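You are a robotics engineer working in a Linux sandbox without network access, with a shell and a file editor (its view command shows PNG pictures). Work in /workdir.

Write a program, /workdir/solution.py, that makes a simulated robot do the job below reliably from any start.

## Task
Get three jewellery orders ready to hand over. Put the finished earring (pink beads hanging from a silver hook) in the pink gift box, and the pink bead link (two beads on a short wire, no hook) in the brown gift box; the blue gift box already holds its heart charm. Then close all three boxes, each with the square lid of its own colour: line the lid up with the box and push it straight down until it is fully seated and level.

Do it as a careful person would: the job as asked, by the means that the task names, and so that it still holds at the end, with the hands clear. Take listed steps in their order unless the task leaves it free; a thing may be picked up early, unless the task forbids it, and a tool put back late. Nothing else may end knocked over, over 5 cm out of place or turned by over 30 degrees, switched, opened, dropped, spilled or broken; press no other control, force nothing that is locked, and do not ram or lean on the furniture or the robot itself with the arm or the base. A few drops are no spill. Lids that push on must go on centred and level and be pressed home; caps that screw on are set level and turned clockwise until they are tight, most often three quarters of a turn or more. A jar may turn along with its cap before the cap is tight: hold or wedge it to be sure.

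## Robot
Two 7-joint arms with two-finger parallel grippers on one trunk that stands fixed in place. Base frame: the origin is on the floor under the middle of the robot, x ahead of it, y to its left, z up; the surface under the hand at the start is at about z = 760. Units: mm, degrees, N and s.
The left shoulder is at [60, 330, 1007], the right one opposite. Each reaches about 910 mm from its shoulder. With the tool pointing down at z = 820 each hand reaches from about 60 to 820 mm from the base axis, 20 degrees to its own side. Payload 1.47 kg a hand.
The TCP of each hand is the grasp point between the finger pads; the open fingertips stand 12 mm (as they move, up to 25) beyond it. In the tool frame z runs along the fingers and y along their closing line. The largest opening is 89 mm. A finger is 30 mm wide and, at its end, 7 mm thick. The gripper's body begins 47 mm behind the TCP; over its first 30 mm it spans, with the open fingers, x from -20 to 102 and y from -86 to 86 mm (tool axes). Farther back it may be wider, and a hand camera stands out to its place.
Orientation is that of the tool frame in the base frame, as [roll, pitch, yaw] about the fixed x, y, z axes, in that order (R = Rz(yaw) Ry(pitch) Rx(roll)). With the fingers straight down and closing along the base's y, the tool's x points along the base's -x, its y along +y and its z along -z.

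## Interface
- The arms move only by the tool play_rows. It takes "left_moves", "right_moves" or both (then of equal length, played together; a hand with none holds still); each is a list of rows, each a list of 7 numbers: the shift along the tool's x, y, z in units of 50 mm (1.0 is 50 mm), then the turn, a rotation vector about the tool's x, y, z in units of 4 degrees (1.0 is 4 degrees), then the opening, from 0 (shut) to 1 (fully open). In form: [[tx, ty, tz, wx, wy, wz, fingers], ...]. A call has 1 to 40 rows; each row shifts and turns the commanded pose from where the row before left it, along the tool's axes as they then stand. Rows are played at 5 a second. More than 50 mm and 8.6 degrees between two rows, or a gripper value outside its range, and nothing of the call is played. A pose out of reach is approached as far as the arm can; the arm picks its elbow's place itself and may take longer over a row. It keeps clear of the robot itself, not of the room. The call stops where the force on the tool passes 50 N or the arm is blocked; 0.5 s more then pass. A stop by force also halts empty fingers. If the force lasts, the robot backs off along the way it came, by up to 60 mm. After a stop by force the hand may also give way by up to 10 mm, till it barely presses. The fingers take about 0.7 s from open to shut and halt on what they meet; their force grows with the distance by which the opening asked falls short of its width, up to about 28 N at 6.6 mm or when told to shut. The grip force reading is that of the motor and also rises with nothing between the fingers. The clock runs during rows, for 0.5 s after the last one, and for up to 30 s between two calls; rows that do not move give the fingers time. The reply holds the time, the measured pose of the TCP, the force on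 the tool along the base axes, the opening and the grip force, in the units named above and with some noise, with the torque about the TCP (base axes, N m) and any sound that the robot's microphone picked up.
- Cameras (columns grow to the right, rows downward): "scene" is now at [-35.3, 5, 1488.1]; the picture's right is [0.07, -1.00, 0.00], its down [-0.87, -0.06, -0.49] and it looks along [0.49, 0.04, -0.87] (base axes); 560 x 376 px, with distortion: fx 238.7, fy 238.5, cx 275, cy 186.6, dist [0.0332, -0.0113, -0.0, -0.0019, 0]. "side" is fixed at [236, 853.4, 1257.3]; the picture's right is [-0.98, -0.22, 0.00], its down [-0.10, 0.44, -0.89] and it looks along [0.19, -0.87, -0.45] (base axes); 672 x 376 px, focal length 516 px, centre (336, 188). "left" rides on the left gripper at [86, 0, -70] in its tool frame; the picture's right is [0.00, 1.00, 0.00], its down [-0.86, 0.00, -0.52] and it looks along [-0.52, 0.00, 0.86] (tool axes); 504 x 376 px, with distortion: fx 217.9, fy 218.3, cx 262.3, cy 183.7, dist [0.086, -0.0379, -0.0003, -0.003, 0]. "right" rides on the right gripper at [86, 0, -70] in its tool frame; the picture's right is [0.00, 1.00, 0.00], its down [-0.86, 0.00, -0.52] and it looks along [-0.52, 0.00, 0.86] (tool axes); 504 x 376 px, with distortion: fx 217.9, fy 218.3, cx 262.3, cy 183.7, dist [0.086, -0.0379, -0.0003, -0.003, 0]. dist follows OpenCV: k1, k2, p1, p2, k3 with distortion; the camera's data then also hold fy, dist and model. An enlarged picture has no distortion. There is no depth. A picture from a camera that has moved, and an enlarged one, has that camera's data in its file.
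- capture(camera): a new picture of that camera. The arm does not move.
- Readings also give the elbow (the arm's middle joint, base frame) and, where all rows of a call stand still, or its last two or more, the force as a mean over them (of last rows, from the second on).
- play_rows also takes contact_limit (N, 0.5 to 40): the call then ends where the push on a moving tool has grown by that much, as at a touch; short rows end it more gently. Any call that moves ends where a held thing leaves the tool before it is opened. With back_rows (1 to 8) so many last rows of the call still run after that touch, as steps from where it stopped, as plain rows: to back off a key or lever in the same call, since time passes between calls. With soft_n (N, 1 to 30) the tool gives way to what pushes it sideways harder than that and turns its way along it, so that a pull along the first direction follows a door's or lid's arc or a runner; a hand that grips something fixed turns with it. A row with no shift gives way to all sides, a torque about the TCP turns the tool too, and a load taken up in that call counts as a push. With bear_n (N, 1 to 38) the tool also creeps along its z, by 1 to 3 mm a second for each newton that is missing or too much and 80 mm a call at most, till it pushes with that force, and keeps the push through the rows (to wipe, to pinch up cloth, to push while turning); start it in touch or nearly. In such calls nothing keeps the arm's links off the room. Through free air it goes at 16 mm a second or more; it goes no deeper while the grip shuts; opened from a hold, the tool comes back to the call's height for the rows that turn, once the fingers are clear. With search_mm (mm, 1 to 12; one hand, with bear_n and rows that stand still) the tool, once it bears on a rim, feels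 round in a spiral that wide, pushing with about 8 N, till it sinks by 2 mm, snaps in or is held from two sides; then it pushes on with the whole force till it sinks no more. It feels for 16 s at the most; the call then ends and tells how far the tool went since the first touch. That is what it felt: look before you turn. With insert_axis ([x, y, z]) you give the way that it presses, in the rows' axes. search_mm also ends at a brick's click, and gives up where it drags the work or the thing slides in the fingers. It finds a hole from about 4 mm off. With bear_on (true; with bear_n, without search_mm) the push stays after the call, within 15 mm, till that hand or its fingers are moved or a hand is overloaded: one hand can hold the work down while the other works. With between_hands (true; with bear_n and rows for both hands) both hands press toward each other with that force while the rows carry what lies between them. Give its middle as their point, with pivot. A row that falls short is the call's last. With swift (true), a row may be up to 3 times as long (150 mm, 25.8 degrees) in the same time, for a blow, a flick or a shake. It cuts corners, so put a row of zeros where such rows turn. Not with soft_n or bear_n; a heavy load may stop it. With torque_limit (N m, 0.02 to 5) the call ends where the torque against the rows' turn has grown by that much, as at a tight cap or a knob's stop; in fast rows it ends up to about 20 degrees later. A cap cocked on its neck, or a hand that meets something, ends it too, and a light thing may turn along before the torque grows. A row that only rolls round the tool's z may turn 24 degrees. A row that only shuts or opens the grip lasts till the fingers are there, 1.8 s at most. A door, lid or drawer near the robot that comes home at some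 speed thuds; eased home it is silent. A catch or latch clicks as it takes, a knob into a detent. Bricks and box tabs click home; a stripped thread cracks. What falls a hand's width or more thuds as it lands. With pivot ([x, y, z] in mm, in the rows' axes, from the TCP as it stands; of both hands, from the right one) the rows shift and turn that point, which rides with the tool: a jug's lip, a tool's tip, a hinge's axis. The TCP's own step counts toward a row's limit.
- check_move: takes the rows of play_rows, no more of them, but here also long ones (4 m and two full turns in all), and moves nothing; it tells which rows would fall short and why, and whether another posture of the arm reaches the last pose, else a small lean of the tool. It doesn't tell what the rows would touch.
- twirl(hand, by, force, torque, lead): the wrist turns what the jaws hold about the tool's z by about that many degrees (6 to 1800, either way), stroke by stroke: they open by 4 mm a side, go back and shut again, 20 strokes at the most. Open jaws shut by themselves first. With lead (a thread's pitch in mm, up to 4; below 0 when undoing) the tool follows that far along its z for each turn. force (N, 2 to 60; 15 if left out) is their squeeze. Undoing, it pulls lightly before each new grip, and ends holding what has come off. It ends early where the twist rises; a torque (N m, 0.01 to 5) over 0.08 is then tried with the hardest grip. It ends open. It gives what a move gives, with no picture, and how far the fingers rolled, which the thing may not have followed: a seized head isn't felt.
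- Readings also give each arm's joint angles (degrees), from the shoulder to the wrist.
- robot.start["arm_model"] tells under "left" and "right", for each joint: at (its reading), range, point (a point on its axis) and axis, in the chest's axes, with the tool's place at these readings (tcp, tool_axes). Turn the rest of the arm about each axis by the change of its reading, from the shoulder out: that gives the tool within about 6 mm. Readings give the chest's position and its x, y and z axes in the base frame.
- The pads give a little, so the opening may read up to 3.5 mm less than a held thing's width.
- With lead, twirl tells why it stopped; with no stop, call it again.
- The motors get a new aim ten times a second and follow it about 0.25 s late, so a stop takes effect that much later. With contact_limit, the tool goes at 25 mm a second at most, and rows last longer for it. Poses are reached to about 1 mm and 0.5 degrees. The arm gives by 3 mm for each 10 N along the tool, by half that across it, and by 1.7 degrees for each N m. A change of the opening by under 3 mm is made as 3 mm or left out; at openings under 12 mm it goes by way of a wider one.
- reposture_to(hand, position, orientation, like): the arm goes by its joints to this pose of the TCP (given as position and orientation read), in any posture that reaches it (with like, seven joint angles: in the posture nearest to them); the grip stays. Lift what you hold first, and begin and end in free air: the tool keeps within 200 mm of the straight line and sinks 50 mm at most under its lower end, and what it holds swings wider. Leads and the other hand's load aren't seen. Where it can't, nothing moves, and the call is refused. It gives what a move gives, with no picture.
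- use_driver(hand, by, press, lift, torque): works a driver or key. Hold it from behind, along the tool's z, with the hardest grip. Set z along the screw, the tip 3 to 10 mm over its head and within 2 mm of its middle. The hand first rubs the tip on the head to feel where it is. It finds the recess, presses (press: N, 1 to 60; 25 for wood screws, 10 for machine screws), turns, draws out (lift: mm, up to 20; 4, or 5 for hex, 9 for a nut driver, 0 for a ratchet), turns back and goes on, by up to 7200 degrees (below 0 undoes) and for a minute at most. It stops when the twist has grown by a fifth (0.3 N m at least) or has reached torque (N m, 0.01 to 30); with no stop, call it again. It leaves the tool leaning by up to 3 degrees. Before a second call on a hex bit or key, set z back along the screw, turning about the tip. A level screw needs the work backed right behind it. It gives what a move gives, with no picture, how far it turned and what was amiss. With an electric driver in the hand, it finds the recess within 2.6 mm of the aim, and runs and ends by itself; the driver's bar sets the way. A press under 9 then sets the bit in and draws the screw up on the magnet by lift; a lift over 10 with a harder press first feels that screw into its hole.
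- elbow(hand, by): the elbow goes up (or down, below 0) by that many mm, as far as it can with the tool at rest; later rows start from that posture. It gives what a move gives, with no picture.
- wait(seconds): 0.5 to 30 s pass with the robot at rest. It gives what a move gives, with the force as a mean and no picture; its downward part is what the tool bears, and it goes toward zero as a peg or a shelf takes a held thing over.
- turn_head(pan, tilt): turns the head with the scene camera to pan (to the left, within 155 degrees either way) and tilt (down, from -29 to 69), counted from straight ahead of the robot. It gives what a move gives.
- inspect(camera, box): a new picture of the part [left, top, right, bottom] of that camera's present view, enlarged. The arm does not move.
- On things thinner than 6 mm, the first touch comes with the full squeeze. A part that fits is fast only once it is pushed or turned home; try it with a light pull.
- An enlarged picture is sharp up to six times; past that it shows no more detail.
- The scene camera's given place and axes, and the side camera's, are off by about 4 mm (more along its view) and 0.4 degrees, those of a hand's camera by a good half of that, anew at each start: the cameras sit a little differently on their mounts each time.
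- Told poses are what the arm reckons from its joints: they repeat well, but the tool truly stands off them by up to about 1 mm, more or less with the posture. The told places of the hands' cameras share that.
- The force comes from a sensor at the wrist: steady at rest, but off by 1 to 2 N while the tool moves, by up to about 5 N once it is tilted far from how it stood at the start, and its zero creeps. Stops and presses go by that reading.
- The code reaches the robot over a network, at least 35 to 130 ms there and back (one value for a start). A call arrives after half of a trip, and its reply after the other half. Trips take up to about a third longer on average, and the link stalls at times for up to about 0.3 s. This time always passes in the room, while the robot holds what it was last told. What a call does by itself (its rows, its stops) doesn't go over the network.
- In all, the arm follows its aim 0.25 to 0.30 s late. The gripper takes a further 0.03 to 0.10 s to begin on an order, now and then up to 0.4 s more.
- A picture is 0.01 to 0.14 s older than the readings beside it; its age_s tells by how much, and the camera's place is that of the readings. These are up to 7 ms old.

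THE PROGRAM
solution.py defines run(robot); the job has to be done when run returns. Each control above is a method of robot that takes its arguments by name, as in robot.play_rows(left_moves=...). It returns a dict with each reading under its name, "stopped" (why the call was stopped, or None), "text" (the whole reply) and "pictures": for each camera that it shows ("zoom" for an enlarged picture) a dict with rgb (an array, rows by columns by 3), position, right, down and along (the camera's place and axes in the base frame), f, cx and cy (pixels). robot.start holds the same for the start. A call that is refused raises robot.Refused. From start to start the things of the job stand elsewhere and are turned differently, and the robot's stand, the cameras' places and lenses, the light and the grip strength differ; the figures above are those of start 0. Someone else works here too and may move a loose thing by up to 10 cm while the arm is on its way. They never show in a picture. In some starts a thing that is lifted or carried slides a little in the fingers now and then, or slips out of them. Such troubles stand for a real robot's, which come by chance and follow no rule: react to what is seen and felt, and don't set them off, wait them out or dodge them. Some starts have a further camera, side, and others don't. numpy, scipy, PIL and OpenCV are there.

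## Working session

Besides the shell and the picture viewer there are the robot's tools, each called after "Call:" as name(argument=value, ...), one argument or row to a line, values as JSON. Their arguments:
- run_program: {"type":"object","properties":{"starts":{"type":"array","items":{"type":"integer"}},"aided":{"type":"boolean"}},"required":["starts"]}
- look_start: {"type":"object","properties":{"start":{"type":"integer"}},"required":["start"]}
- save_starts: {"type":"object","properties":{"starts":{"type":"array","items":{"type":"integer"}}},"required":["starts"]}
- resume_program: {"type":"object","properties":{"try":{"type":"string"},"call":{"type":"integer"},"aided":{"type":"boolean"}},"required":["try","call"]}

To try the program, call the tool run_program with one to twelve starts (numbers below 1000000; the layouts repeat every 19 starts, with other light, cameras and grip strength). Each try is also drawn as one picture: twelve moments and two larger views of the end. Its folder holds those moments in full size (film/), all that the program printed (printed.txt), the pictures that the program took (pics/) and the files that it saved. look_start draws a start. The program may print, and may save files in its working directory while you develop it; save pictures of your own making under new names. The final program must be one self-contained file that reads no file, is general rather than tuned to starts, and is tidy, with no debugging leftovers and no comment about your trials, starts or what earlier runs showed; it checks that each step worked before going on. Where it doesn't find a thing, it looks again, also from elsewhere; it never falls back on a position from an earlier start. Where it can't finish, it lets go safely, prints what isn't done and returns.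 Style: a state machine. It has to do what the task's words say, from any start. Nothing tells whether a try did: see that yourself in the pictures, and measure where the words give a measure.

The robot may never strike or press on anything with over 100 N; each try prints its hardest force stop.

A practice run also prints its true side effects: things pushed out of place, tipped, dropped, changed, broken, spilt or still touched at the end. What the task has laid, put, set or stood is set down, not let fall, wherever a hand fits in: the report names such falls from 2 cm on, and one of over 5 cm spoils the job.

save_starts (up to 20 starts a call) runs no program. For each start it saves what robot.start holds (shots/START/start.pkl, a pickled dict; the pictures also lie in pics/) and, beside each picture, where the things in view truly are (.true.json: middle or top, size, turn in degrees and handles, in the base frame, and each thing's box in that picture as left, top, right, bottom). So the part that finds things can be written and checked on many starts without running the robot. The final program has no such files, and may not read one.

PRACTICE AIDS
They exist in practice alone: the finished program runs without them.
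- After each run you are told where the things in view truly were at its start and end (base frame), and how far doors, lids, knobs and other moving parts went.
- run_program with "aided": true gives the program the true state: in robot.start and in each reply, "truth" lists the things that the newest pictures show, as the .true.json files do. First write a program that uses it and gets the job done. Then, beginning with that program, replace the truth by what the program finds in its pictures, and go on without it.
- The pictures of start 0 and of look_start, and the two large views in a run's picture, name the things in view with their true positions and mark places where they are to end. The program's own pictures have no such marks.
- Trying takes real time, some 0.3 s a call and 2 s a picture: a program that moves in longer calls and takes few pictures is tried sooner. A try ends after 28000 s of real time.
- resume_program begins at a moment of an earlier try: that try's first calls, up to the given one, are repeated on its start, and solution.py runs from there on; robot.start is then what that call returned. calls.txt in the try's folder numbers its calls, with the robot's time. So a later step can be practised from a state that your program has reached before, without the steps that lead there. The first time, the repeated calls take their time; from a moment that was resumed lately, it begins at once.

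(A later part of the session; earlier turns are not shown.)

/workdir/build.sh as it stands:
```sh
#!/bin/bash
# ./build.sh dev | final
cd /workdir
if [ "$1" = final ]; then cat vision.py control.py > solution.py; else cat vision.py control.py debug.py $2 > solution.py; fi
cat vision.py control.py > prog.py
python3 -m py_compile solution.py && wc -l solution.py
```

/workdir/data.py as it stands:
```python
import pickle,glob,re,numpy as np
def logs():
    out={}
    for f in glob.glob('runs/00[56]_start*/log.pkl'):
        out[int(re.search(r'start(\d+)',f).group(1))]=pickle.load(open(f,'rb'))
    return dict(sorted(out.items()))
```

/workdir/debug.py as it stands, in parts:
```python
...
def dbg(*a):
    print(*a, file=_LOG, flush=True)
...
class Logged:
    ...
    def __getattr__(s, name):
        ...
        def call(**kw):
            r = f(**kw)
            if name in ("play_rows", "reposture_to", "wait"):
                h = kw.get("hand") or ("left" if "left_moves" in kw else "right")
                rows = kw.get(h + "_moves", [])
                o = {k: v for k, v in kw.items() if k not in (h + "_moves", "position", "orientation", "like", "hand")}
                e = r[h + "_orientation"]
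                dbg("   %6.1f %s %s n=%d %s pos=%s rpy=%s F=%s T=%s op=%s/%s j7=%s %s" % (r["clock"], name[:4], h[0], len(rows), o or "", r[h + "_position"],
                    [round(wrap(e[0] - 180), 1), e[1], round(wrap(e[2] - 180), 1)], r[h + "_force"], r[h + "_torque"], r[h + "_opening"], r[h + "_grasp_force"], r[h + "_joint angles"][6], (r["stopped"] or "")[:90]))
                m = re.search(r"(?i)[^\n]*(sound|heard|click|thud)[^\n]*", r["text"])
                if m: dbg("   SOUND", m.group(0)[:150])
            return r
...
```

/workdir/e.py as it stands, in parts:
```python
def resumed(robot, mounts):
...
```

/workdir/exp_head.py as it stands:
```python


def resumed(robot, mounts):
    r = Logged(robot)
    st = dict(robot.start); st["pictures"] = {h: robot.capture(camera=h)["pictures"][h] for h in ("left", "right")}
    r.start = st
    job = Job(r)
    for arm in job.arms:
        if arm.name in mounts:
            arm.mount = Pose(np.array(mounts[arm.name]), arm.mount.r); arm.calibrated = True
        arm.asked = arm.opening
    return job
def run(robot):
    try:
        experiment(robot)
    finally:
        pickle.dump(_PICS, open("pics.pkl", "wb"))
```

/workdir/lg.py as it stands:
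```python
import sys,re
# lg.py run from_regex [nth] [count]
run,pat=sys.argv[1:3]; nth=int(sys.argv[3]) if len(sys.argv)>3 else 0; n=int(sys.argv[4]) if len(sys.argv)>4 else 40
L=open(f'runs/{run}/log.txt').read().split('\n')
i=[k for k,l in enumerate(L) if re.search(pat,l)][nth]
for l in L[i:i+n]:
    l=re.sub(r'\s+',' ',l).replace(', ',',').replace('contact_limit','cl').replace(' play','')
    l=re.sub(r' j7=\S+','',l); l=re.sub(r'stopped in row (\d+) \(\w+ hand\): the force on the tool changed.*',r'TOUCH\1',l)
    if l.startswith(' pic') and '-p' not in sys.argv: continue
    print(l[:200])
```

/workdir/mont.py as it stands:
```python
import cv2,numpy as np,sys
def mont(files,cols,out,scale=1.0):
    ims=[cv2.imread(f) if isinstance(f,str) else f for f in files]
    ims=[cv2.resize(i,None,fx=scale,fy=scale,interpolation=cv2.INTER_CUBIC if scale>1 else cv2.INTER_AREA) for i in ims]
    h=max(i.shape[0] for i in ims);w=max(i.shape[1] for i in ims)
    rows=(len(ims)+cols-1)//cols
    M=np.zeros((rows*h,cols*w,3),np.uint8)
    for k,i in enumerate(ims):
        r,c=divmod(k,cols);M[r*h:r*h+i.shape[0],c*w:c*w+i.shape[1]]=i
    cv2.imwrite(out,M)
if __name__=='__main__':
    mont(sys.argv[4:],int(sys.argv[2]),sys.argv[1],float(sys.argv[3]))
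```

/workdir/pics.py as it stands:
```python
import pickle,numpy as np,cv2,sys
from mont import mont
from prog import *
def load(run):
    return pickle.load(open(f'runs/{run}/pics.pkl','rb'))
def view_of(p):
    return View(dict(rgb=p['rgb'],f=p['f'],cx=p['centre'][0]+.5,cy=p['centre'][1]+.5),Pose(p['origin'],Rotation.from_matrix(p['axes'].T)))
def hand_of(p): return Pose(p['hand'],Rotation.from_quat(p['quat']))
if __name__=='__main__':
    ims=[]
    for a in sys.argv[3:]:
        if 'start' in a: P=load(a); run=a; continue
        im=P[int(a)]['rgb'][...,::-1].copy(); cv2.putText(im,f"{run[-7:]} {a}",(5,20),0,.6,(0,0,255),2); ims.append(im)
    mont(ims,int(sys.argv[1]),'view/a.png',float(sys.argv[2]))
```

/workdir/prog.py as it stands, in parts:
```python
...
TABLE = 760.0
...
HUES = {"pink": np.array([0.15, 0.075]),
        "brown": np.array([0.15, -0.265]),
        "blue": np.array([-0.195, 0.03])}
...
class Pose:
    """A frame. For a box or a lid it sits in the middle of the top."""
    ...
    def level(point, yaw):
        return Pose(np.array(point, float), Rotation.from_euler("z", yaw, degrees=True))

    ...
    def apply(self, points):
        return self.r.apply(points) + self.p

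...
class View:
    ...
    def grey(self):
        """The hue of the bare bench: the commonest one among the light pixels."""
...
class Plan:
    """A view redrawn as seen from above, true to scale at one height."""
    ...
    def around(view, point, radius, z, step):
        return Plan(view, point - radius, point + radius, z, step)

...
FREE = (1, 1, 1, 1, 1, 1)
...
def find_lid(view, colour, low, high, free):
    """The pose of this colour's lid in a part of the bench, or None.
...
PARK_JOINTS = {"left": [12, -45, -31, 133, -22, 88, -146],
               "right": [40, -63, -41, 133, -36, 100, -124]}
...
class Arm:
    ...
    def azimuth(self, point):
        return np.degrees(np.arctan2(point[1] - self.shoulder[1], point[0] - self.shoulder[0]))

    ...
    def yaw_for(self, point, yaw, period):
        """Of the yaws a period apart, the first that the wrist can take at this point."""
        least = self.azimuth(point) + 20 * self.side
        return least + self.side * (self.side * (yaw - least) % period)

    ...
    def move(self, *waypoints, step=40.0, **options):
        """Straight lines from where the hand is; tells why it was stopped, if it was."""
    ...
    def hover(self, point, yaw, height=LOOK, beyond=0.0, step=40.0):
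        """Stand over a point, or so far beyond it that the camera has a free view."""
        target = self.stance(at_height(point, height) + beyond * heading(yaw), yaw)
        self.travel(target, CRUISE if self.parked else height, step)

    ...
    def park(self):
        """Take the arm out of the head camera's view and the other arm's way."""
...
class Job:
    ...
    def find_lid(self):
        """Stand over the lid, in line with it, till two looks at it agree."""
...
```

```bash
cd /workdir; grep -n -B7 -m2 "fell short" runs/013_start12/log.txt | cut -c1-260 | sed 's/ F=.*op=/ op=/'; grep -A12 -m1 "== find_jewel" runs/013_start7/log.txt | cut -c1-200 | sed 's/ F=.*op=/ op=/'; grep -h "leads\|jewels" runs/013_start7/log.txt runs/013_start1/log.txt | cut -c1-250
```

```text
110-    sight_box 50 (622.99 33.29 786.27 | 0.00 0.00 28.63)
111-    101.5 play r n=1  pos=[642.1, -1.0, 820.6] rpy=[0.1, -0.4, -61.4] op=74.2/2.9 j7=-64.2 
112-    pic 15 ['look', 'sight_box', '_sight_box']
113-    fit_lid (642.16 -0.97 811.80 | -0.39 0.32 -61.61) share 1.00 len 219
114-    sight_box 50 (622.80 34.00 786.08 | 0.00 0.00 28.45)
115-    102.9 play r n=3  pos=[626.8, 26.1, 819.5] rpy=[-0.3, -0.2, -61.5] op=74.2/2.3 j7=-57.8 
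116-    104.5 play r n=1  pos=[625.7, 27.0, 818.4] rpy=[-0.2, 0.1, -61.6] op=74.2/2.6 j7=-57.5 
117:!! setback the right arm fell short of its aim
--
151-    sight_box 50 (622.52 33.95 785.81 | 0.00 0.00 28.52)
152-    140.5 play r n=1  pos=[641.2, -1.6, 820.2] rpy=[0.1, 0.0, -61.5] op=74.2/2.2 j7=-63.7 
153-    pic 19 ['look', 'sight_box', '_sight_box']
154-    fit_lid (641.14 -1.44 811.52 | 0.06 -0.31 -61.57) share 1.00 len 219
155-    sight_box 50 (622.83 33.92 786.15 | 0.00 0.00 28.55)
156-    141.8 play r n=3  pos=[629.0, 23.4, 819.6] rpy=[-0.2, -0.6, -61.5] op=74.2/2.3 j7=-58.5 
157-    142.7 play r n=1  pos=[627.8, 24.0, 819.5] rpy=[-0.2, -0.5, -61.4] op=74.2/2.2 j7=-58.3 
158:!! setback the right arm fell short of its aim
== find_jewel ['earring']
     15.2 play r n=19  pos=[750.7, -357.0, 833.2] rpy=[-0.1, 0.3, -164.3] op=88.9/0.1 j7=-35.7 
    pic 0 ['calibrate', '_calibrate', 'look']
    mount right True [-83.34  -2.    67.36]
    pic 1 ['look', 'look_around', 'nearest_jewel']
    jewels [([741.5, -356.5], -136, 0.42, 1422)]
!! setback it is not what the head camera saw
== recover ['earring']
== survey ['earring']
     16.7 play r n=3  pos=[751.1, -356.2, 929.9] rpy=[-0.2, -0.1, -164.3] op=88.9/0.0 j7=-31.4 
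     18.7 play r n=6  pos=[570.3, -414.2, 1000.3] rpy=[-0.2, -0.1, -164.3] op=88.9/0.1 j7=-45.5 
     21.3 repo r n=0  pos=[299.9, -500.8, 1060.2] rpy=[0.0, -0.2, -44.9] op=88.9/0.0 j7=-127.3 
   boxes {'pink': '(582.60 -255.98 786.00 | 0.00 0.00 49.05)', 'brown': '(437.76 -279.18 786.00 | 0.00 0.00 80.42)', 'blue': '(537.20 111.53 786.00 | 0.00 0.00 -0.30)'} lids {'pink': '(508.07 -384.88 
   leads [([597.0, -1.0], 0.73, 0), ([751.0, -356.0], 0.51, 1193), ([798.0, 299.0], 0.45, 0), ([780.0, 283.0], 0.42, 0), ([770.0, 269.0], 0.41, 0), ([803.0, 284.0], 0.4, 0), ([805.0, 267.0], 0.39, 0), ([785.0, 313.0], 0.39, 0)]
    jewels [([741.5, -356.5], -136, 0.42, 1422)]
   leads [([597.0, -1.0], 0.72, 0), ([751.0, -355.0], 0.55, 1162), ([798.0, 299.0], 0.44, 0), ([770.0, 269.0], 0.41, 0), ([780.0, 283.0], 0.4, 0), ([803.0, 284.0], 0.4, 0), ([805.0, 267.0], 0.4, 0), ([810.0, 312.0], 0.37, 0)]
    jewels [([591.0, -4.5], -71, 0.78, 0)]
   leads [([597.0, -2.0], 0.72, 0), ([751.0, -355.0], 0.55, 1148), ([798.0, 299.0], 0.42, 0), ([780.0, 283.0], 0.41, 0), ([770.0, 269.0], 0.4, 0), ([785.0, 313.0], 0.39, 0), ([803.0, 284.0], 0.39, 0), ([805.0, 267.0], 0.37, 0)]
    jewels [([790.0, 297.5], -18, 0.49, 0), ([771.5, 281.0], -27, 0.36, 0), ([796.5, 265.0], 10, 0.31, 0), ([777.5, 271.0], 89, 0.25, 0)]
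   leads [([597.0, -2.0], 0.7, 0), ([751.0, -355.0], 0.53, 1149), ([798.0, 299.0], 0.44, 0), ([770.0, 269.0], 0.42, 0), ([780.0, 283.0], 0.41, 0), ([803.0, 284.0], 0.39, 0), ([805.0, 267.0], 0.39, 0), ([785.0, 313.0], 0.38, 0)]
    jewels [([790.5, 297.0], -19, 0.49, 0), ([772.0, 281.0], -30, 0.4, 0), ([795.0, 281.5], 31, 0.36, 0), ([801.0, 310.0], 31, 0.33, 0)]
   leads [([597.0, -1.0], 0.73, 0), ([751.0, -355.0], 0.55, 1137), ([798.0, 299.0], 0.42, 0), ([770.0, 269.0], 0.42, 0), ([803.0, 284.0], 0.42, 0), ([780.0, 283.0], 0.4, 0), ([805.0, 267.0], 0.39, 0), ([785.0, 313.0], 0.38, 0)]
    jewels [([591.0, -4.0], -71, 0.78, 0)]
    jewels [([590.5, -4.0], -71, 0.79, 0)]
    jewels [([431.5, -282.3], 79, 0.79, 0)]
   leads []
   leads [([591.0, 236.0], 0.73, 0), ([750.0, -173.0], 0.71, 0), ([869.0, 380.0], 0.49, 60), ([737.0, 347.0], 0.48, 0), ([842.0, 394.0], 0.42, 112), ([744.0, 315.0], 0.42, 0), ([710.0, 317.0], 0.41, 0), ([742.0, 332.0], 0.4, 0)]
    jewels [([869.5, 379.5], 11, 0.55, 2), ([849.5, 386.0], -72, 0.52, 0), ([910.0, 364.5], 168, 0.52, 2326), ([844.5, 395.0], -59, 0.46, 0)]
   leads [([591.0, 237.0], 0.73, 0), ([750.0, -173.0], 0.71, 0), ([869.0, 380.0], 0.47, 125), ([737.0, 347.0], 0.46, 0), ([842.0, 394.0], 0.44, 145), ([742.0, 332.0], 0.42, 0), ([869.0, 359.0], 0.41, 103), ([710.0, 317.0], 0.39, 0)]
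    jewels [([593.0, 235.0], 18, 0.78, 0)]
   leads [([590.0, 236.0], 0.72, 0), ([750.0, -173.0], 0.71, 0), ([737.0, 347.0], 0.46, 0), ([869.0, 380.0], 0.46, 134), ([842.0, 394.0], 0.45, 151), ([869.0, 359.0], 0.44, 104), ([744.0, 315.0], 0.42, 0)]
    jewels [([754.0, -176.5], -41, 0.72, 226)]
    jewels [([754.0, -177.0], -40, 0.73, 225)]
    jewels [([491.5, -7.5], -89, 0.8, 146), ([500.0, -73.0], 0, 0.44, 0)]
    jewels [([592.5, 235.0], 18, 0.77, 0)]
    jewels [([592.5, 235.5], 19, 0.78, 0)]
   leads [([343.0, 133.0], 0.78, 0), ([869.0, 380.0], 0.48, 137), ([737.0, 347.0], 0.46, 0), ([842.0, 394.0], 0.45, 155), ([868.0, 359.0], 0.43, 119), ([742.0, 332.0], 0.42, 0), ([744.0, 315.0], 0.41, 0), ([710.0, 317.0], 0.41, 0)]
    jewels [([343.5, 132.5], -39, 0.7, 0)]
    jewels [([343.0, 132.5], -39, 0.7, 0)]
    jewels [([379.0, 82.2], -81, 0.79, 0)]
```

```bash
cd /workdir && ls runs/013_start12; grep -n "102.9\|104.5" runs/013_start12/calls.txt | cut -c1-600; python3 - <<'E'
import pickle
s=pickle.load(open('shots/12/start.pkl','rb'))
for j in s['arm_model']['right']['joints'] if isinstance(s['arm_model']['right'],dict) and 'joints' in s['arm_model']['right'] else [s['arm_model']['right']]: print(j)
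print(s['chest position'],s['chest axes'])
E
sed -n 96,116p runs/013_start12/log.txt | cut -c1-120; python3 pics.py 3 0.8 013_start7 1 2 3
```

```text
calls.txt
film
film.png
log.txt
pics
pics.pkl
printed.txt
solution.py
78:78 102.9 s play_rows
79:79 104.5 s play_rows
{'at': [60.13, -21.16, -21.08, 115.83, -7.5, 84.11, -138.85], 'range': [[-175.0, 175.0], [-116.0, 118.0], [-175.0, 175.0], [-3.0, 181.0], [-175.0, 175.0], [-95.0, 178.0], [-175.0, 175.0]], 'point': [[60.0, -330.0, 0.0], [60.0, -330.0, 0.0], [7.3, -421.7, 273.2], [46.4, -391.5, 290.9], [315.6, -169.8, 332.0], [315.6, -169.8, 332.0], [372.9, -119.8, 235.0]], 'axis': [[0.0, 0.0, 1.0], [-0.8672, 0.498, 0.0], [-0.1798, -0.313, 0.9326], [-0.6421, 0.7556, 0.1298], [0.7491, 0.6543, -0.1031], [-0.6579, 0.7531, -0.0001], [-0.0004, -0.0004, -1.0]], 'slides': [False, False, False, False, False, False, False], 'tcp': [372.8, -119.9, 85.2], 'tool_axes': [[-1.0, 0.0002, 0.0004], [0.0002, 1.0, -0.0004], [-0.0004, -0.0004, -1.0]]}
[0.0, 0.2, 1007.1] [[1.0, -0.0002, 0.0], [0.0002, 1.0, 0.0], [0.0, 0.0, 1.0]]
    pic 13 ['look', 'look_around', 'sight_lid']
    sight_lid find_lid 55 (684.30 -315.50 772.56 | 0.19 0.05 59.20)
   lid (684.30 -315.50 772.56 | -0.05 0.19 -30.80)
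== pick_lid ['pink']
     89.9 play r n=2  pos=[683.4, -316.4, 823.9] rpy=[-0.2, -0.2, -31.0] F=[0.1, 0.3, -0.2] T=[-0.05, 0.01, 0.01] op=80.
     90.7 play r n=1  pos=[684.6, -315.2, 815.2] rpy=[0.2, 0.1, -30.5] F=[0.2, 0.3, 0.2] T=[-0.05, 0.04, 0.01] op=80.6/0
     92.3 play r n=5 {'contact_limit': 3.0} pos=[684.3, -316.2, 794.2] rpy=[0.2, 0.0, -31.1] F=[0.0, 0.4, -0.2] T=[-0.05
     93.9 play r n=5 {'contact_limit': 3.0} pos=[684.5, -315.5, 780.9] rpy=[-0.2, -0.1, -30.5] F=[0.2, 0.3, -0.2] T=[-0.
     95.1 play r n=2  pos=[684.5, -315.5, 780.9] rpy=[-0.2, -0.2, -30.5] F=[-0.1, 0.1, 0.1] T=[0.0, 0.0, 0.0] op=74.5/2.
     96.3 play r n=3  pos=[684.0, -315.6, 796.2] rpy=[-0.2, -0.1, -30.5] F=[-0.1, 0.1, 0.0] T=[-0.02, -0.01, 0.0] op=74.
== align_lid ['pink']
     99.7 play r n=14  pos=[636.1, 1.3, 820.0] rpy=[-0.1, 0.2, -61.9] F=[-0.1, -0.2, -0.2] T=[0.02, -0.02, 0.0] op=74.2/
    pic 14 ['look', 'sight_box', '_sight_box']
    fit_lid (636.22 1.22 811.23 | -0.20 -0.27 -62.11) share 1.00 len 218
    sight_box 50 (622.99 33.29 786.27 | 0.00 0.00 28.63)
    101.5 play r n=1  pos=[642.1, -1.0, 820.6] rpy=[0.1, -0.4, -61.4] F=[0.0, 0.3, -0.1] T=[-0.04, 0.0, 0.01] op=74.2/2.
    pic 15 ['look', 'sight_box', '_sight_box']
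    fit_lid (642.16 -0.97 811.80 | -0.39 0.32 -61.61) share 1.00 len 219
    sight_box 50 (622.80 34.00 786.08 | 0.00 0.00 28.45)
    102.9 play r n=3  pos=[626.8, 26.1, 819.5] rpy=[-0.3, -0.2, -61.5] F=[0.1, -0.3, -0.7] T=[0.03, 0.01, 0.0] op=74.2/2
    104.5 play r n=1  pos=[625.7, 27.0, 818.4] rpy=[-0.2, 0.1, -61.6] F=[0.2, 0.2, -0.2] T=[-0.03, 0.03, 0.01] op=74.2/2
```

View /workdir/view/a.png

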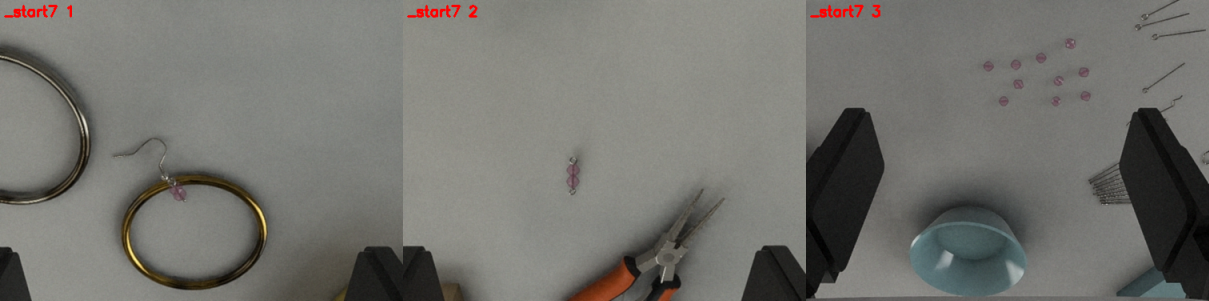

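```bash
cd /workdir && cat > exp4.py <<'E'
def experiment(robot):
    job = resumed(robot, {}); arm = job.arms[1]; arm.asked = 72.6
    t = Pose.level([622.8, 34, 819], -61.5)
    print(arm.reading["right_joint angles"], arm.reading["right_elbow"], arm.reading["left_position"], arm.reading["left_elbow"])
    arm.move(t, step=15)
    print(arm.reading["text"][:900])
    for by in (-40, 80):
        try:
            arm.reading = robot.elbow(hand="right", by=by); print(arm.reading["text"][:200])
        except robot.Refused as e: print(e)
        arm.move(t, step=15)
        print(arm.reading["right_position"], arm.reading["right_joint angles"], arm.reading["right_elbow"])
E
cat exp_head.py exp4.py > e.py; ./build.sh dev e.py
```

```text
1385 solution.py
```

Call:
resume_program(
  try="runs/013_start12",
  call=77,
)

```text
start 12: the program ran to its end; ended at 107 s after 7 calls; force stops 0; side effects: gift lid is still touched; picture: runs/015_start12/film.png
truly, at the start (base frame, mm): gift box middle [452.0, 15.0, 773.0], turned 161.0 degrees; gift box middle [623.0, 34.0, 773.0], turned 118.0 degrees; gift box lid middle [684.0, -315.0, 766.0], turned -121.0 degrees; gift box lid middle [487.0, -287.0, 766.0], turned -166.0 degrees; gift box lid middle [542.0, 495.0, 766.0], turned -19.0 degrees; gift box middle [580.0, 160.0, 773.0], turned -90.0 degrees; heart charm middle [589.0, 160.0, 762.0], turned -90.0 degrees; round-nose pliers handle middle [682.0, -5.0, 766.0], turned to -0.0 degrees (shut 0.0, open 15.0)
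truly, at the end (base frame, mm): gift box middle [453.0, 15.0, 773.0], turned 161.0 degrees; bead earring middle [612.0, 38.0, 763.0], turned 39.0 degrees; gift box middle [622.0, 35.0, 773.0], turned 119.0 degrees; gift box lid middle [627.0, 27.0, 804.0], turned -152.0 degrees; gift box lid middle [487.0, -287.0, 766.0], turned -166.0 degrees; gift box lid middle [542.0, 495.0, 766.0], turned -19.0 degrees; gift box middle [580.0, 160.0, 773.0], turned -90.0 degrees; bead drop middle [627.0, 28.0, 765.0], turned to -38.0 degrees (shut -125.0, open 125.0); round-nose pliers handle middle [682.0, -5.0, 766.0], turned to -0.0 degrees (shut 0.0, open 15.0); round-nose pliers middle [707.0, -2.0, 766.0], turned -90.0 degrees; ear hook middle [771.0, 119.0, 761.0], turned 9.0 degrees; ear hook middle [770.0, 119.0, 761.0], turned -166.0 degrees; sorting dish middle [750.0, -150.0, 772.0], turned -90.0 degrees; flat-nose pliers handle middle [884.0, 75.0, 764.0], turned to -0.0 degrees (shut 0.0, open 24.0); flat-nose pliers middle [889.0, 36.0, 765.0], turned -90.0 degrees; heart charm middle [903.0, -22.0, 770.0], turned 25.0 degrees
truly, parts that move: round-nose pliers handle turns from 0 (shut) to 15 (open) degrees: -0 at the start, -0 to -0 on the way, -0 at the end; flat-nose pliers handle turns from 0 (shut) to 24 (open) degrees: -0 at the start, -0 to -0 on the way, -0 at the end; cleaner time key slides from 0 (shut) to 2 (open) mm: -0 at the start, -0 to -0 on the way, -0 at the end; cleaner start key slides from 0 (shut) to 2 (open) mm: -0 at the start, -0 to -0 on the way, -0 at the end; top drawer unit drawer slides from 0 (shut) to 455 (open) mm: 0 at the start, 0 to 0 on the way, 0 at the end; bead drop turns from -125 (shut) to 125 (open) degrees: -38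 at the start, -38 to -38 on the way, -38 at the end
[175.3, -69.3, -112.1, 65.8, -61.3, 79.7, -64.2] [344.0, -304.0, 1091.9] [299.8, 499.9, 1059.9] [-107.1, 394.2, 1245.0]
clock: 103.7
left_position: [299.8, 499.9, 1059.9]
left_orientation: [179.7, 0.1, -135.1]
left_force: [-0.3, 0.3, -0.1]
left_torque: [-0.04, -0.04, 0.0]
left_opening: 88.9
left_grasp_force: 0.3
left_joint angles: [12.2, -45.4, -31.5, 132.6, -22.1, 88.5, -145.6]
left_elbow: [-108.1, 393.9, 1244.9]
right_position: [628.4, 23.3, 818.9]
right_orientation: [180.0, -0.1, 118.3]
right_force: [0.0, 0.1, -0.1]
right_torque: [-0.02, 0.0, 0.0]
right_opening: 74.2
right_grasp_force: 2.3
right_joint angles: [175.4, -82.1, -92.0, 64.7, -81.9, 91.5, -58.2]
right_elbow: [353.9, -300.7, 1046.1]
right hand out of reach, approached as far as the arm can: row 3 (row 3: joint 1 at its end (1 is at the shoulder); short by 13.0 mm and 0.0 degrees)
right joints allow a turn about the tool's z of: [230.0, -110.0]
chest position: [0.0, 0.2, 1007.1]
chest axes: [[1.0, 0.0, 0.0], [0.0, 1.0, 0.0], [0.0, 0.0, 1.0]]
h
clock: 104.7
left_position: [299.8, 499.8, 1059.9]
left_orientation: [179.7, 0.0, -135.1]
left_force: [-0.2, 0.3, -0.1]
left_torque: [-0.03, -0.02, -0.01]
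left_opening: 88.9
left_grasp_force: 0.1
left
[627.4, 24.6, 818.9] [175.5, -82.3, -91.7, 64.8, -82.3, 91.8, -58.0] [354.0, -300.9, 1044.9]
clock: 106.4
left_position: [299.8, 499.9, 1059.9]
left_orientation: [179.7, 0.0, -135.1]
left_force: [-0.1, 0.2, 0.1]
left_torque: [-0.03, -0.01, -0.01]
left_opening: 88.9
left_grasp_force: 0.1
left_
[626.9, 25.9, 818.9] [175.7, -82.3, -91.6, 64.6, -82.3, 91.8, -58.0] [354.2, -299.1, 1044.9]
```

```bash
cd /workdir && sed -i 's/j7=%s %s"/j=%s %s"/; s/r\[h + "_joint angles"\]\[6\]/",".join("%.0f" % q for q in r[h + "_joint angles"])/' debug.py && sed -i 's/ j7=\\S+/ j=\\S+/' lg.py && python3 - <<'E'
d=open('/workdir/debug.py').read()
d=d.replace('''(sound|heard|click|thud)[^\\n]*"''','''(sound|heard|click|thud|out of reach)[^\\n]*"''')
d=d.replace('dbg("   SOUND", m.group(0)[:150])','dbg("   SOUND", m.group(0)[-150:])')
open('/workdir/debug.py','w').write(d)
E
cat > exp5.py <<'E'

def run(robot):
    job = Job(Logged(robot))
    if robot.start["right_joint angles"][0] > 0: PARK_JOINTS["right"] = [-140, 63, 139, 133, -36, 100, -124]
    if robot.start["left_joint angles"][6] > 0: PARK_JOINTS["left"] = [170, 45, -150, 133, 22, 88, -146]
    for arm in job.arms: arm.park()
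    for arm in job.arms[::-1]:
        s = arm.side
        for x, y in ((450, 350), (700, 350), (620, -34), (450, -200), (250, -160), (250, 60), (300, 300), (500, 500), (760, 100), (400, 0)):
            p = np.array([x, y * s, 0.0])
            try: arm.hover(p, arm.yaw_for(p, arm.azimuth(p) + 60 * s, 180), TABLE + 110)
            except Setback as e: dbg("!!", e)
        arm.park()
E
./build.sh dev exp5.py
```

```text
1369 solution.py
```

Call:
run_program(
  starts=[12,11],
)

```text
start 12: the program ran to its end; ended at 63 s after 28 calls; force stops 0; side effects: none; picture: runs/016_start12/film.png
truly, at the start (base frame, mm): gift box middle [452.0, 15.0, 773.0], turned 161.0 degrees; gift box middle [623.0, 34.0, 773.0], turned 118.0 degrees; gift box lid middle [684.0, -315.0, 766.0], turned -121.0 degrees; gift box lid middle [487.0, -287.0, 766.0], turned -166.0 degrees; gift box lid middle [542.0, 495.0, 766.0], turned -19.0 degrees; gift box middle [580.0, 160.0, 773.0], turned -90.0 degrees; heart charm middle [589.0, 160.0, 762.0], turned -90.0 degrees; round-nose pliers handle middle [682.0, -5.0, 766.0], turned to -0.0 degrees (shut 0.0, open 15.0)
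truly, at the end (base frame, mm): gift box middle [452.0, 15.0, 773.0], turned 161.0 degrees; gift box middle [623.0, 34.0, 773.0], turned 118.0 degrees; gift box lid middle [684.0, -315.0, 766.0], turned -121.0 degrees; gift box lid middle [487.0, -287.0, 766.0], turned -166.0 degrees; gift box lid middle [542.0, 495.0, 766.0], turned -19.0 degrees; gift box middle [580.0, 160.0, 773.0], turned -90.0 degrees
truly, parts that move: round-nose pliers handle turns from 0 (shut) to 15 (open) degrees: -0 at the start, -0 to -0 on the way, -0 at the end; cleaner time key slides from 0 (shut) to 2 (open) mm: -0 at the start, -0 to -0 on the way, -0 at the end; cleaner start key slides from 0 (shut) to 2 (open) mm: -0 at the start, -0 to -0 on the way, -0 at the end; cleaner lid turns from 0 (shut) to 100 (open) degrees: -0 at the start, -0 to -0 on the way, -0 at the end; flat-nose pliers handle turns from 0 (shut) to 24 (open) degrees: -0 at the start, -0 to -0 on the way, -0 at the end; kitchen scale tare button slides from 0 (shut) to 2 (open) mm: -0 at the start, -0 to -0 on the way, -0 at the end

start 11: the program ran to its end; ended at 81 s after 34 calls; force stops 0; side effects: none; picture: runs/016_start11/film.png
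truly, at the start (base frame, mm): gift box middle [356.0, -111.0, 773.0], turned 22.0 degrees; gift box middle [473.0, -60.0, 773.0], turned -84.0 degrees; gift box lid middle [480.0, -372.0, 766.0], turned -113.0 degrees; gift box lid middle [347.0, -237.0, 766.0], turned 131.0 degrees; gift box lid middle [575.0, 484.0, 766.0], turned -17.0 degrees; gift box middle [480.0, 110.0, 773.0], turned -90.0 degrees; kitchen scale tare button middle [574.0, 615.0, 779.0], slid to -0.0 (shut 0.0, open 2.0); kitchen scale middle [660.0, 670.0, 769.0], turned -90.0 degrees; sorting dish middle [710.0, 470.0, 772.0], turned -90.0 degrees; sorting dish middle [630.0, 380.0, 772.0], turned -90.0 degrees; teardrop pendant mould middle [800.0, 580.0, 764.0], turned -90.0 degrees; sorting dish middle [650.0, -200.0, 772.0], turned -90.0 degrees; round-nose pliers handle middle [582.0, -55.0, 766.0], turned to -0.0 degrees (shut 0.0, open 15.0); round-nose pliers middle [607.0, -52.0, 766.0], turned -90.0 degrees
truly, at the end (base frame, mm): gift box middle [356.0, -111.0, 773.0], turned 22.0 degrees; gift box middle [473.0, -60.0, 773.0], turned -84.0 degrees; gift box lid middle [480.0, -372.0, 766.0], turned -113.0 degrees; gift box lid middle [347.0, -237.0, 766.0], turned 131.0 degrees; gift box lid middle [575.0, 484.0, 766.0], turned -17.0 degrees; gift box middle [480.0, 110.0, 773.0], turned -90.0 degrees; kitchen scale tare button middle [574.0, 615.0, 779.0], slid to -0.0 (shut 0.0, open 2.0); sponge middle [630.0, -480.0, 776.0]
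truly, parts that move: kitchen scale tare button slides from 0 (shut) to 2 (open) mm: -0 at the start, -0 to -0 on the way, -0 at the end; round-nose pliers handle turns from 0 (shut) to 15 (open) degrees: -0 at the start, -0 to -0 on the way, -0 at the end; cleaner time key slides from 0 (shut) to 2 (open) mm: -0 at the start, -0 to -0 on the way, -0 at the end; cleaner lid turns from 0 (shut) to 100 (open) degrees: -0 at the start, -0 to -0 on the way, -0 at the end; flat-nose pliers handle turns from 0 (shut) to 24 (open) degrees: -0 at the start, -0 to -0 on the way, -0 at the end; resin lamp key slides from 0 (shut) to 2 (open) mm: -0 at the start, -0 to -0 on the way, -0 at the end
```

```bash
cd /workdir && for s in 12 11; do cat runs/016_start$s/log.txt | sed 's/ rpy=.*j=/ j=/; s/  */ /g; s/play //' | cut -c1-130; done
```

```text
 1.4 repo l n=0 pos=[299.1, 500.8, 1059.6] j=11,-45,-31,133,-22,88,-146 
 6.3 repo r n=0 pos=[299.8, -500.7, 1060.1] j=-136,65,137,130,-39,104,-124 
 8.7 r n=9 pos=[449.6, -349.3, 869.0] j=-103,30,103,139,-37,55,-91 
 10.7 r n=7 pos=[700.4, -351.4, 870.8] j=-36,52,55,76,-42,73,-98 
 13.4 r n=10 pos=[618.9, 34.5, 869.9] j=2,60,59,65,-49,79,-98 
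 15.4 r n=6 pos=[449.1, 199.2, 869.9] j=20,60,62,69,-51,79,-97 
 18.0 r n=6 pos=[251.9, 160.9, 869.6] j=6,47,77,109,-50,68,-88 
 19.8 r n=6 pos=[248.5, -60.3, 870.3] j=-55,49,113,150,-51,65,-80 
 21.8 r n=7 pos=[299.7, -300.6, 871.1] j=-112,74,122,163,-55,83,-74 
 24.0 r n=8 pos=[500.8, -499.6, 870.8] j=-95,62,93,119,-64,80,-77 
 28.3 r n=12 pos=[760.8, -101.9, 871.9] j=-2,74,73,40,-69,84,-103 
 30.9 r n=10 pos=[399.7, -0.3, 870.5] j=-30,63,94,119,-65,80,-77 
 31.9 r n=2 pos=[399.8, -0.9, 929.7] j=-31,60,100,115,-58,85,-79 
 33.7 r n=6 pos=[359.8, -199.8, 1000.0] j=-70,73,128,134,-51,102,-90 
 35.8 repo r n=0 pos=[299.8, -500.3, 1060.1] j=-136,65,137,130,-39,104,-124 
 38.2 l n=9 pos=[449.4, 349.9, 868.8] j=22,-7,-25,142,-4,45,-117 
 40.4 l n=7 pos=[700.4, 351.3, 869.3] j=13,41,-21,78,15,64,-128 
 43.0 l n=10 pos=[620.3, -33.4, 871.4] j=39,46,-9,66,7,68,-123 
 45.0 l n=6 pos=[448.3, -200.0, 870.6] j=56,42,-3,72,2,65,-121 
 46.8 l n=6 pos=[250.0, -159.2, 870.2] j=66,17,3,113,-1,51,-119 
 48.8 l n=6 pos=[250.3, 59.3, 870.9] j=60,-18,-5,153,-2,46,-119 
 50.9 l n=7 pos=[299.9, 300.6, 869.7] j=25,-43,-20,168,-16,54,-107 
 53.2 l n=8 pos=[501.0, 499.2, 869.6] j=19,10,-41,125,9,48,-126 
 56.3 l n=12 pos=[759.6, 101.2, 868.8] j=25,61,-17,43,16,71,-125 
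 58.9 l n=10 pos=[399.3, 0.4, 870.7] j=53,8,-9,124,2,48,-122 
 59.9 l n=2 pos=[399.7, 0.3, 930.6] j=53,3,-9,120,1,57,-121 
 61.7 l n=6 pos=[359.0, 199.2, 1000.3] j=47,-32,-19,139,-11,72,-131 
 63.3 repo l n=0 pos=[300.1, 500.4, 1060.2] j=12,-46,-32,133,-22,88,-146 
 7.0 repo l n=0 pos=[299.7, 500.2, 1060.5] j=134,37,-172,134,5,83,-175 
 12.4 repo r n=0 pos=[299.6, -500.2, 1059.9] j=-137,65,137,130,-39,104,-124 
 14.8 r n=9 pos=[449.8, -349.4, 869.3] j=-103,30,103,139,-37,55,-92 
 17.6 r n=7 pos=[699.4, -350.2, 871.8] j=-37,52,55,77,-42,72,-99 
 21.1 r n=10 pos=[622.2, 34.0, 872.5] j=3,60,58,63,-48,80,-99 
 22.6 r n=1 pos=[619.5, 34.7, 868.6] j=3,60,58,64,-49,79,-99 
 24.6 r n=6 pos=[449.0, 199.9, 869.4] j=20,59,62,69,-51,79,-97 
 26.5 r n=6 pos=[250.9, 159.5, 870.2] j=6,46,77,109,-49,68,-87 
 28.4 r n=6 pos=[250.2, -59.7, 870.1] j=-55,49,112,149,-50,65,-81 
 31.2 r n=7 pos=[300.4, -299.9, 869.9] j=-112,73,121,163,-55,83,-74 
 33.6 r n=8 pos=[500.6, -499.3, 871.7] j=-96,63,94,120,-64,80,-76 
 37.4 r n=12 pos=[759.5, -101.2, 870.0] j=-3,75,73,40,-70,85,-103 
 40.1 r n=10 pos=[399.5, 0.1, 870.3] j=-30,63,94,119,-65,80,-76 
 41.9 r n=2 pos=[399.1, 2.8, 928.9] j=-30,59,99,114,-58,85,-79 
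 43.7 r n=6 pos=[359.0, -198.9, 1000.4] j=-70,72,128,134,-51,102,-90 
 46.0 repo r n=0 pos=[300.1, -499.7, 1059.7] j=-141,61,138,130,-36,101,-128 
 48.5 l n=9 pos=[449.6, 349.3, 869.1] j=132,10,-135,142,9,45,-127 
 50.6 l n=7 pos=[700.9, 350.6, 870.3] j=152,-45,-142,77,-28,68,-105 
 53.5 l n=10 pos=[621.9, -22.2, 867.8] j=175,-77,-92,65,-77,94,-92 
 SOUND left hand out of reach, approached as far as the arm can: row 10 (row 10: joint 1 at its end (1 is at the shoulder); short 
 54.4 l n=1 pos=[621.9, -21.9, 869.0] j=175,-77,-92,65,-77,94,-92 
 SOUND left hand out of reach, approached as far as the arm can: row 1 (row 1: joint 1 at its end (1 is at the shoulder); short by
!! the left arm fell short of its aim
 55.2 l n=7 pos=[616.5, -27.2, 868.9] j=175,-76,-92,66,-77,94,-91 
 SOUND left hand out of reach, approached as far as the arm can: row 1 (row 1: joint 1 at its end (1 is at the shoulder); short by
 56.1 l n=6 pos=[610.7, -32.1, 869.1] j=176,-75,-93,66,-75,93,-91 
 SOUND left hand out of reach, approached as far as the arm can: row 1 (row 1: joint 1 at its end (1 is at the shoulder); short by
!! the left arm fell short of its aim
 59.2 l n=10 pos=[344.7, -127.1, 869.5] j=175,-65,-92,104,-66,82,-82 
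 SOUND left hand out of reach, approached as far as the arm can: row 8 (row 8: joint 1 at its end (1 is at the shoulder); short by
 60.2 l n=3 pos=[335.0, -128.3, 869.1] j=175,-67,-90,106,-68,84,-80 
 SOUND left hand out of reach, approached as far as the arm can: row 1 (row 1: joint 1 at its end (1 is at the shoulder); short by
!! the left arm fell short of its aim
 62.8 l n=6 pos=[250.8, 59.7, 870.4] j=136,-71,-71,147,-64,84,-71 
 64.9 l n=7 pos=[298.2, 300.8, 871.1] j=77,-90,-61,162,-63,98,-66 
 67.3 l n=8 pos=[500.5, 499.5, 869.2] j=87,-83,-78,118,-77,97,-72 
 70.5 l n=12 pos=[758.2, 102.7, 868.3] j=176,-80,-90,41,-86,90,-101 
 SOUND left hand out of reach, approached as far as the arm can: row 12 (row 12: joint 1 at its end (1 is at the shoulder); short 
 71.5 l n=1 pos=[759.4, 102.8, 869.9] j=175,-80,-91,42,-86,90,-101 
 74.2 l n=10 pos=[400.9, 0.1, 872.9] j=152,-77,-80,118,-74,92,-73 
 75.0 l n=1 pos=[400.0, -0.1, 869.8] j=152,-77,-80,118,-74,92,-73 
 76.2 l n=2 pos=[399.8, -0.2, 930.5] j=152,-73,-74,114,-68,97,-74 
 78.0 l n=6 pos=[360.4, 200.7, 998.9] j=118,-83,-51,132,-56,112,-84 
 81.4 repo l n=0 pos=[300.4, 499.8, 1060.0] j=134,37,-172,134,5,83,-175 
```

```bash
cd /workdir; cat t9.py | head -40; python3 - <<'E'
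from pics import *
ims=[]
for run,i,c in (('013_start7',1,(741.5,-356.5)),('013_start7',3,(790,297)),('013_start7',2,(591,-4)),('013_start1',1,(869,379)),('013_start1',1,(900,365))):
    v=view_of(load(run)[i]); p=Plan.around(v,np.array([*c,0.]),25,764,0.125)
    ims.append(np.clip(p.rgb[::-1,::-1,::-1]*1.4,0,255).astype(np.uint8))
mont(ims,5,'view/a.png',0.65)
E
```

```text
from data import logs
from vision import *
import pickle,time
L=logs();TR=pickle.load(open('jewel_truth.pkl','rb'))
for s,log in L.items():
    v=View.stitched([e['pic'] for e in log if e['tag']=='tile'])
    t=time.time();J=find_jewels(v,(170,-620),(880,660),1.0,0.1);t=time.time()-t
    def name(j): return 'E' if apart(j.pose.p,TR[s][0])<40 else 'L' if apart(j.pose.p,TR[s][1])<18 else '-'
    print(s,' '.join(f"{name(j)}{j.score:.2f}/{len(j.wire)}" for j in J[:6]),end=' || ')
    for e in log:
        if e['tag'].startswith('jewel_'):
            p=np.array(e['last'][e['tag'][6:]+'_position'])
            J=find_jewels(View(e['pic']),p-70,p+70,0.5,0.1)
            print(e['tag'][6],' '.join(f"{name(j)}{j.score:.2f}/{len(j.wire)}" for j in J[:3]),end=' | ')
    print()
print(t)
```

View /workdir/view/a.png

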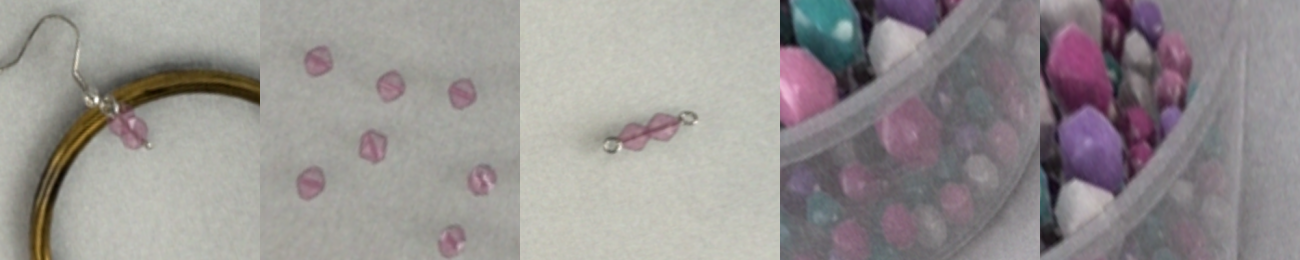

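```bash
cd /workdir && grep -h "sight_lid check_lid" runs/013_start*/log.txt | awk '{print $6,$8,$9}' | tr '\n' ';'; echo; grep -B3 -A12 "not to be seen on" runs/013_start5/log.txt | cut -c1-110 | grep -v play; python3 - <<'E'
from pics import *
P=load('013_start5'); ims=[]
for i,p in enumerate(P):
    if 'check_lid' in p['names']:
        v=view_of(p); h=hand_of(p); c=h.apply([-60,0,0]); print(i,v.grey.round(2), end=' ')
        ims.append(p['rgb'][...,::-1])
        for col in HUES:
            r=find_lid(v,col,c-85,c+85,FREE)
            if r: print(col,r.p.round(1),end='')
        print()
mont(ims,4,'view/a.png',0.55)
E
```

```text
787.13 -0.15 0.43;787.98 -0.49 0.32;788.05 -0.17 -0.11;787.35 0.15 0.05;788.21 -0.08 -0.07;787.87 0.12 0.06;787.69 -0.15 0.53;788.29 -0.09 0.42;787.85 -0.15 0.25;787.67 0.12 0.26;787.94 -0.04 0.71;787.85 0.41 -0.43;788.11 -0.03 -0.15;787.89 -0.11 0.59;788.26 0.12 -0.20;788.13 0.16 0.08;787.14 -0.01 0.27;787.97 -0.11 -0.55;787.58 0.19 -0.11;  ;788.00 0.15 0.05;787.35 -0.13 -0.40;787.78 0.18 0.51;
    pic 32 ['look', 'look_around', 'sight_lid']
    sight_lid check_lid 55 None
!! setback the lid is not to be seen on its box
== recover ['blue']
== survey ['blue']
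    209.7 repo l n=0  pos=[299.7, 500.2, 1059.9] rpy=[0.1, 0.0, 44.8] F=[-0.1, 0.2, -0.3] T=[-0.02, -0.02, -0.
   boxes {'blue': '(477.11 112.31 786.00 | 0.00 0.00 0.07)', 'pink': '(456.03 2.00 786.00 | 0.00 0.00 10.17)',
   leads []
== choose ['blue']
== find_lid ['blue']
    pic 33 ['look', 'look_around', 'sight_lid']
    sight_lid find_lid 55 (480.10 107.98 789.06 | 2.64 -1.00 -0.78)
18 [ 0.03 -0.01] pink [457.9  -1.4 788. ]
25 [ 0.03 -0.01] brown [343.1  95.8 787.6]
32 [-0.18  0.04] 
37 [0.01 0.01] blue [480.6 110.3 788. ]
```

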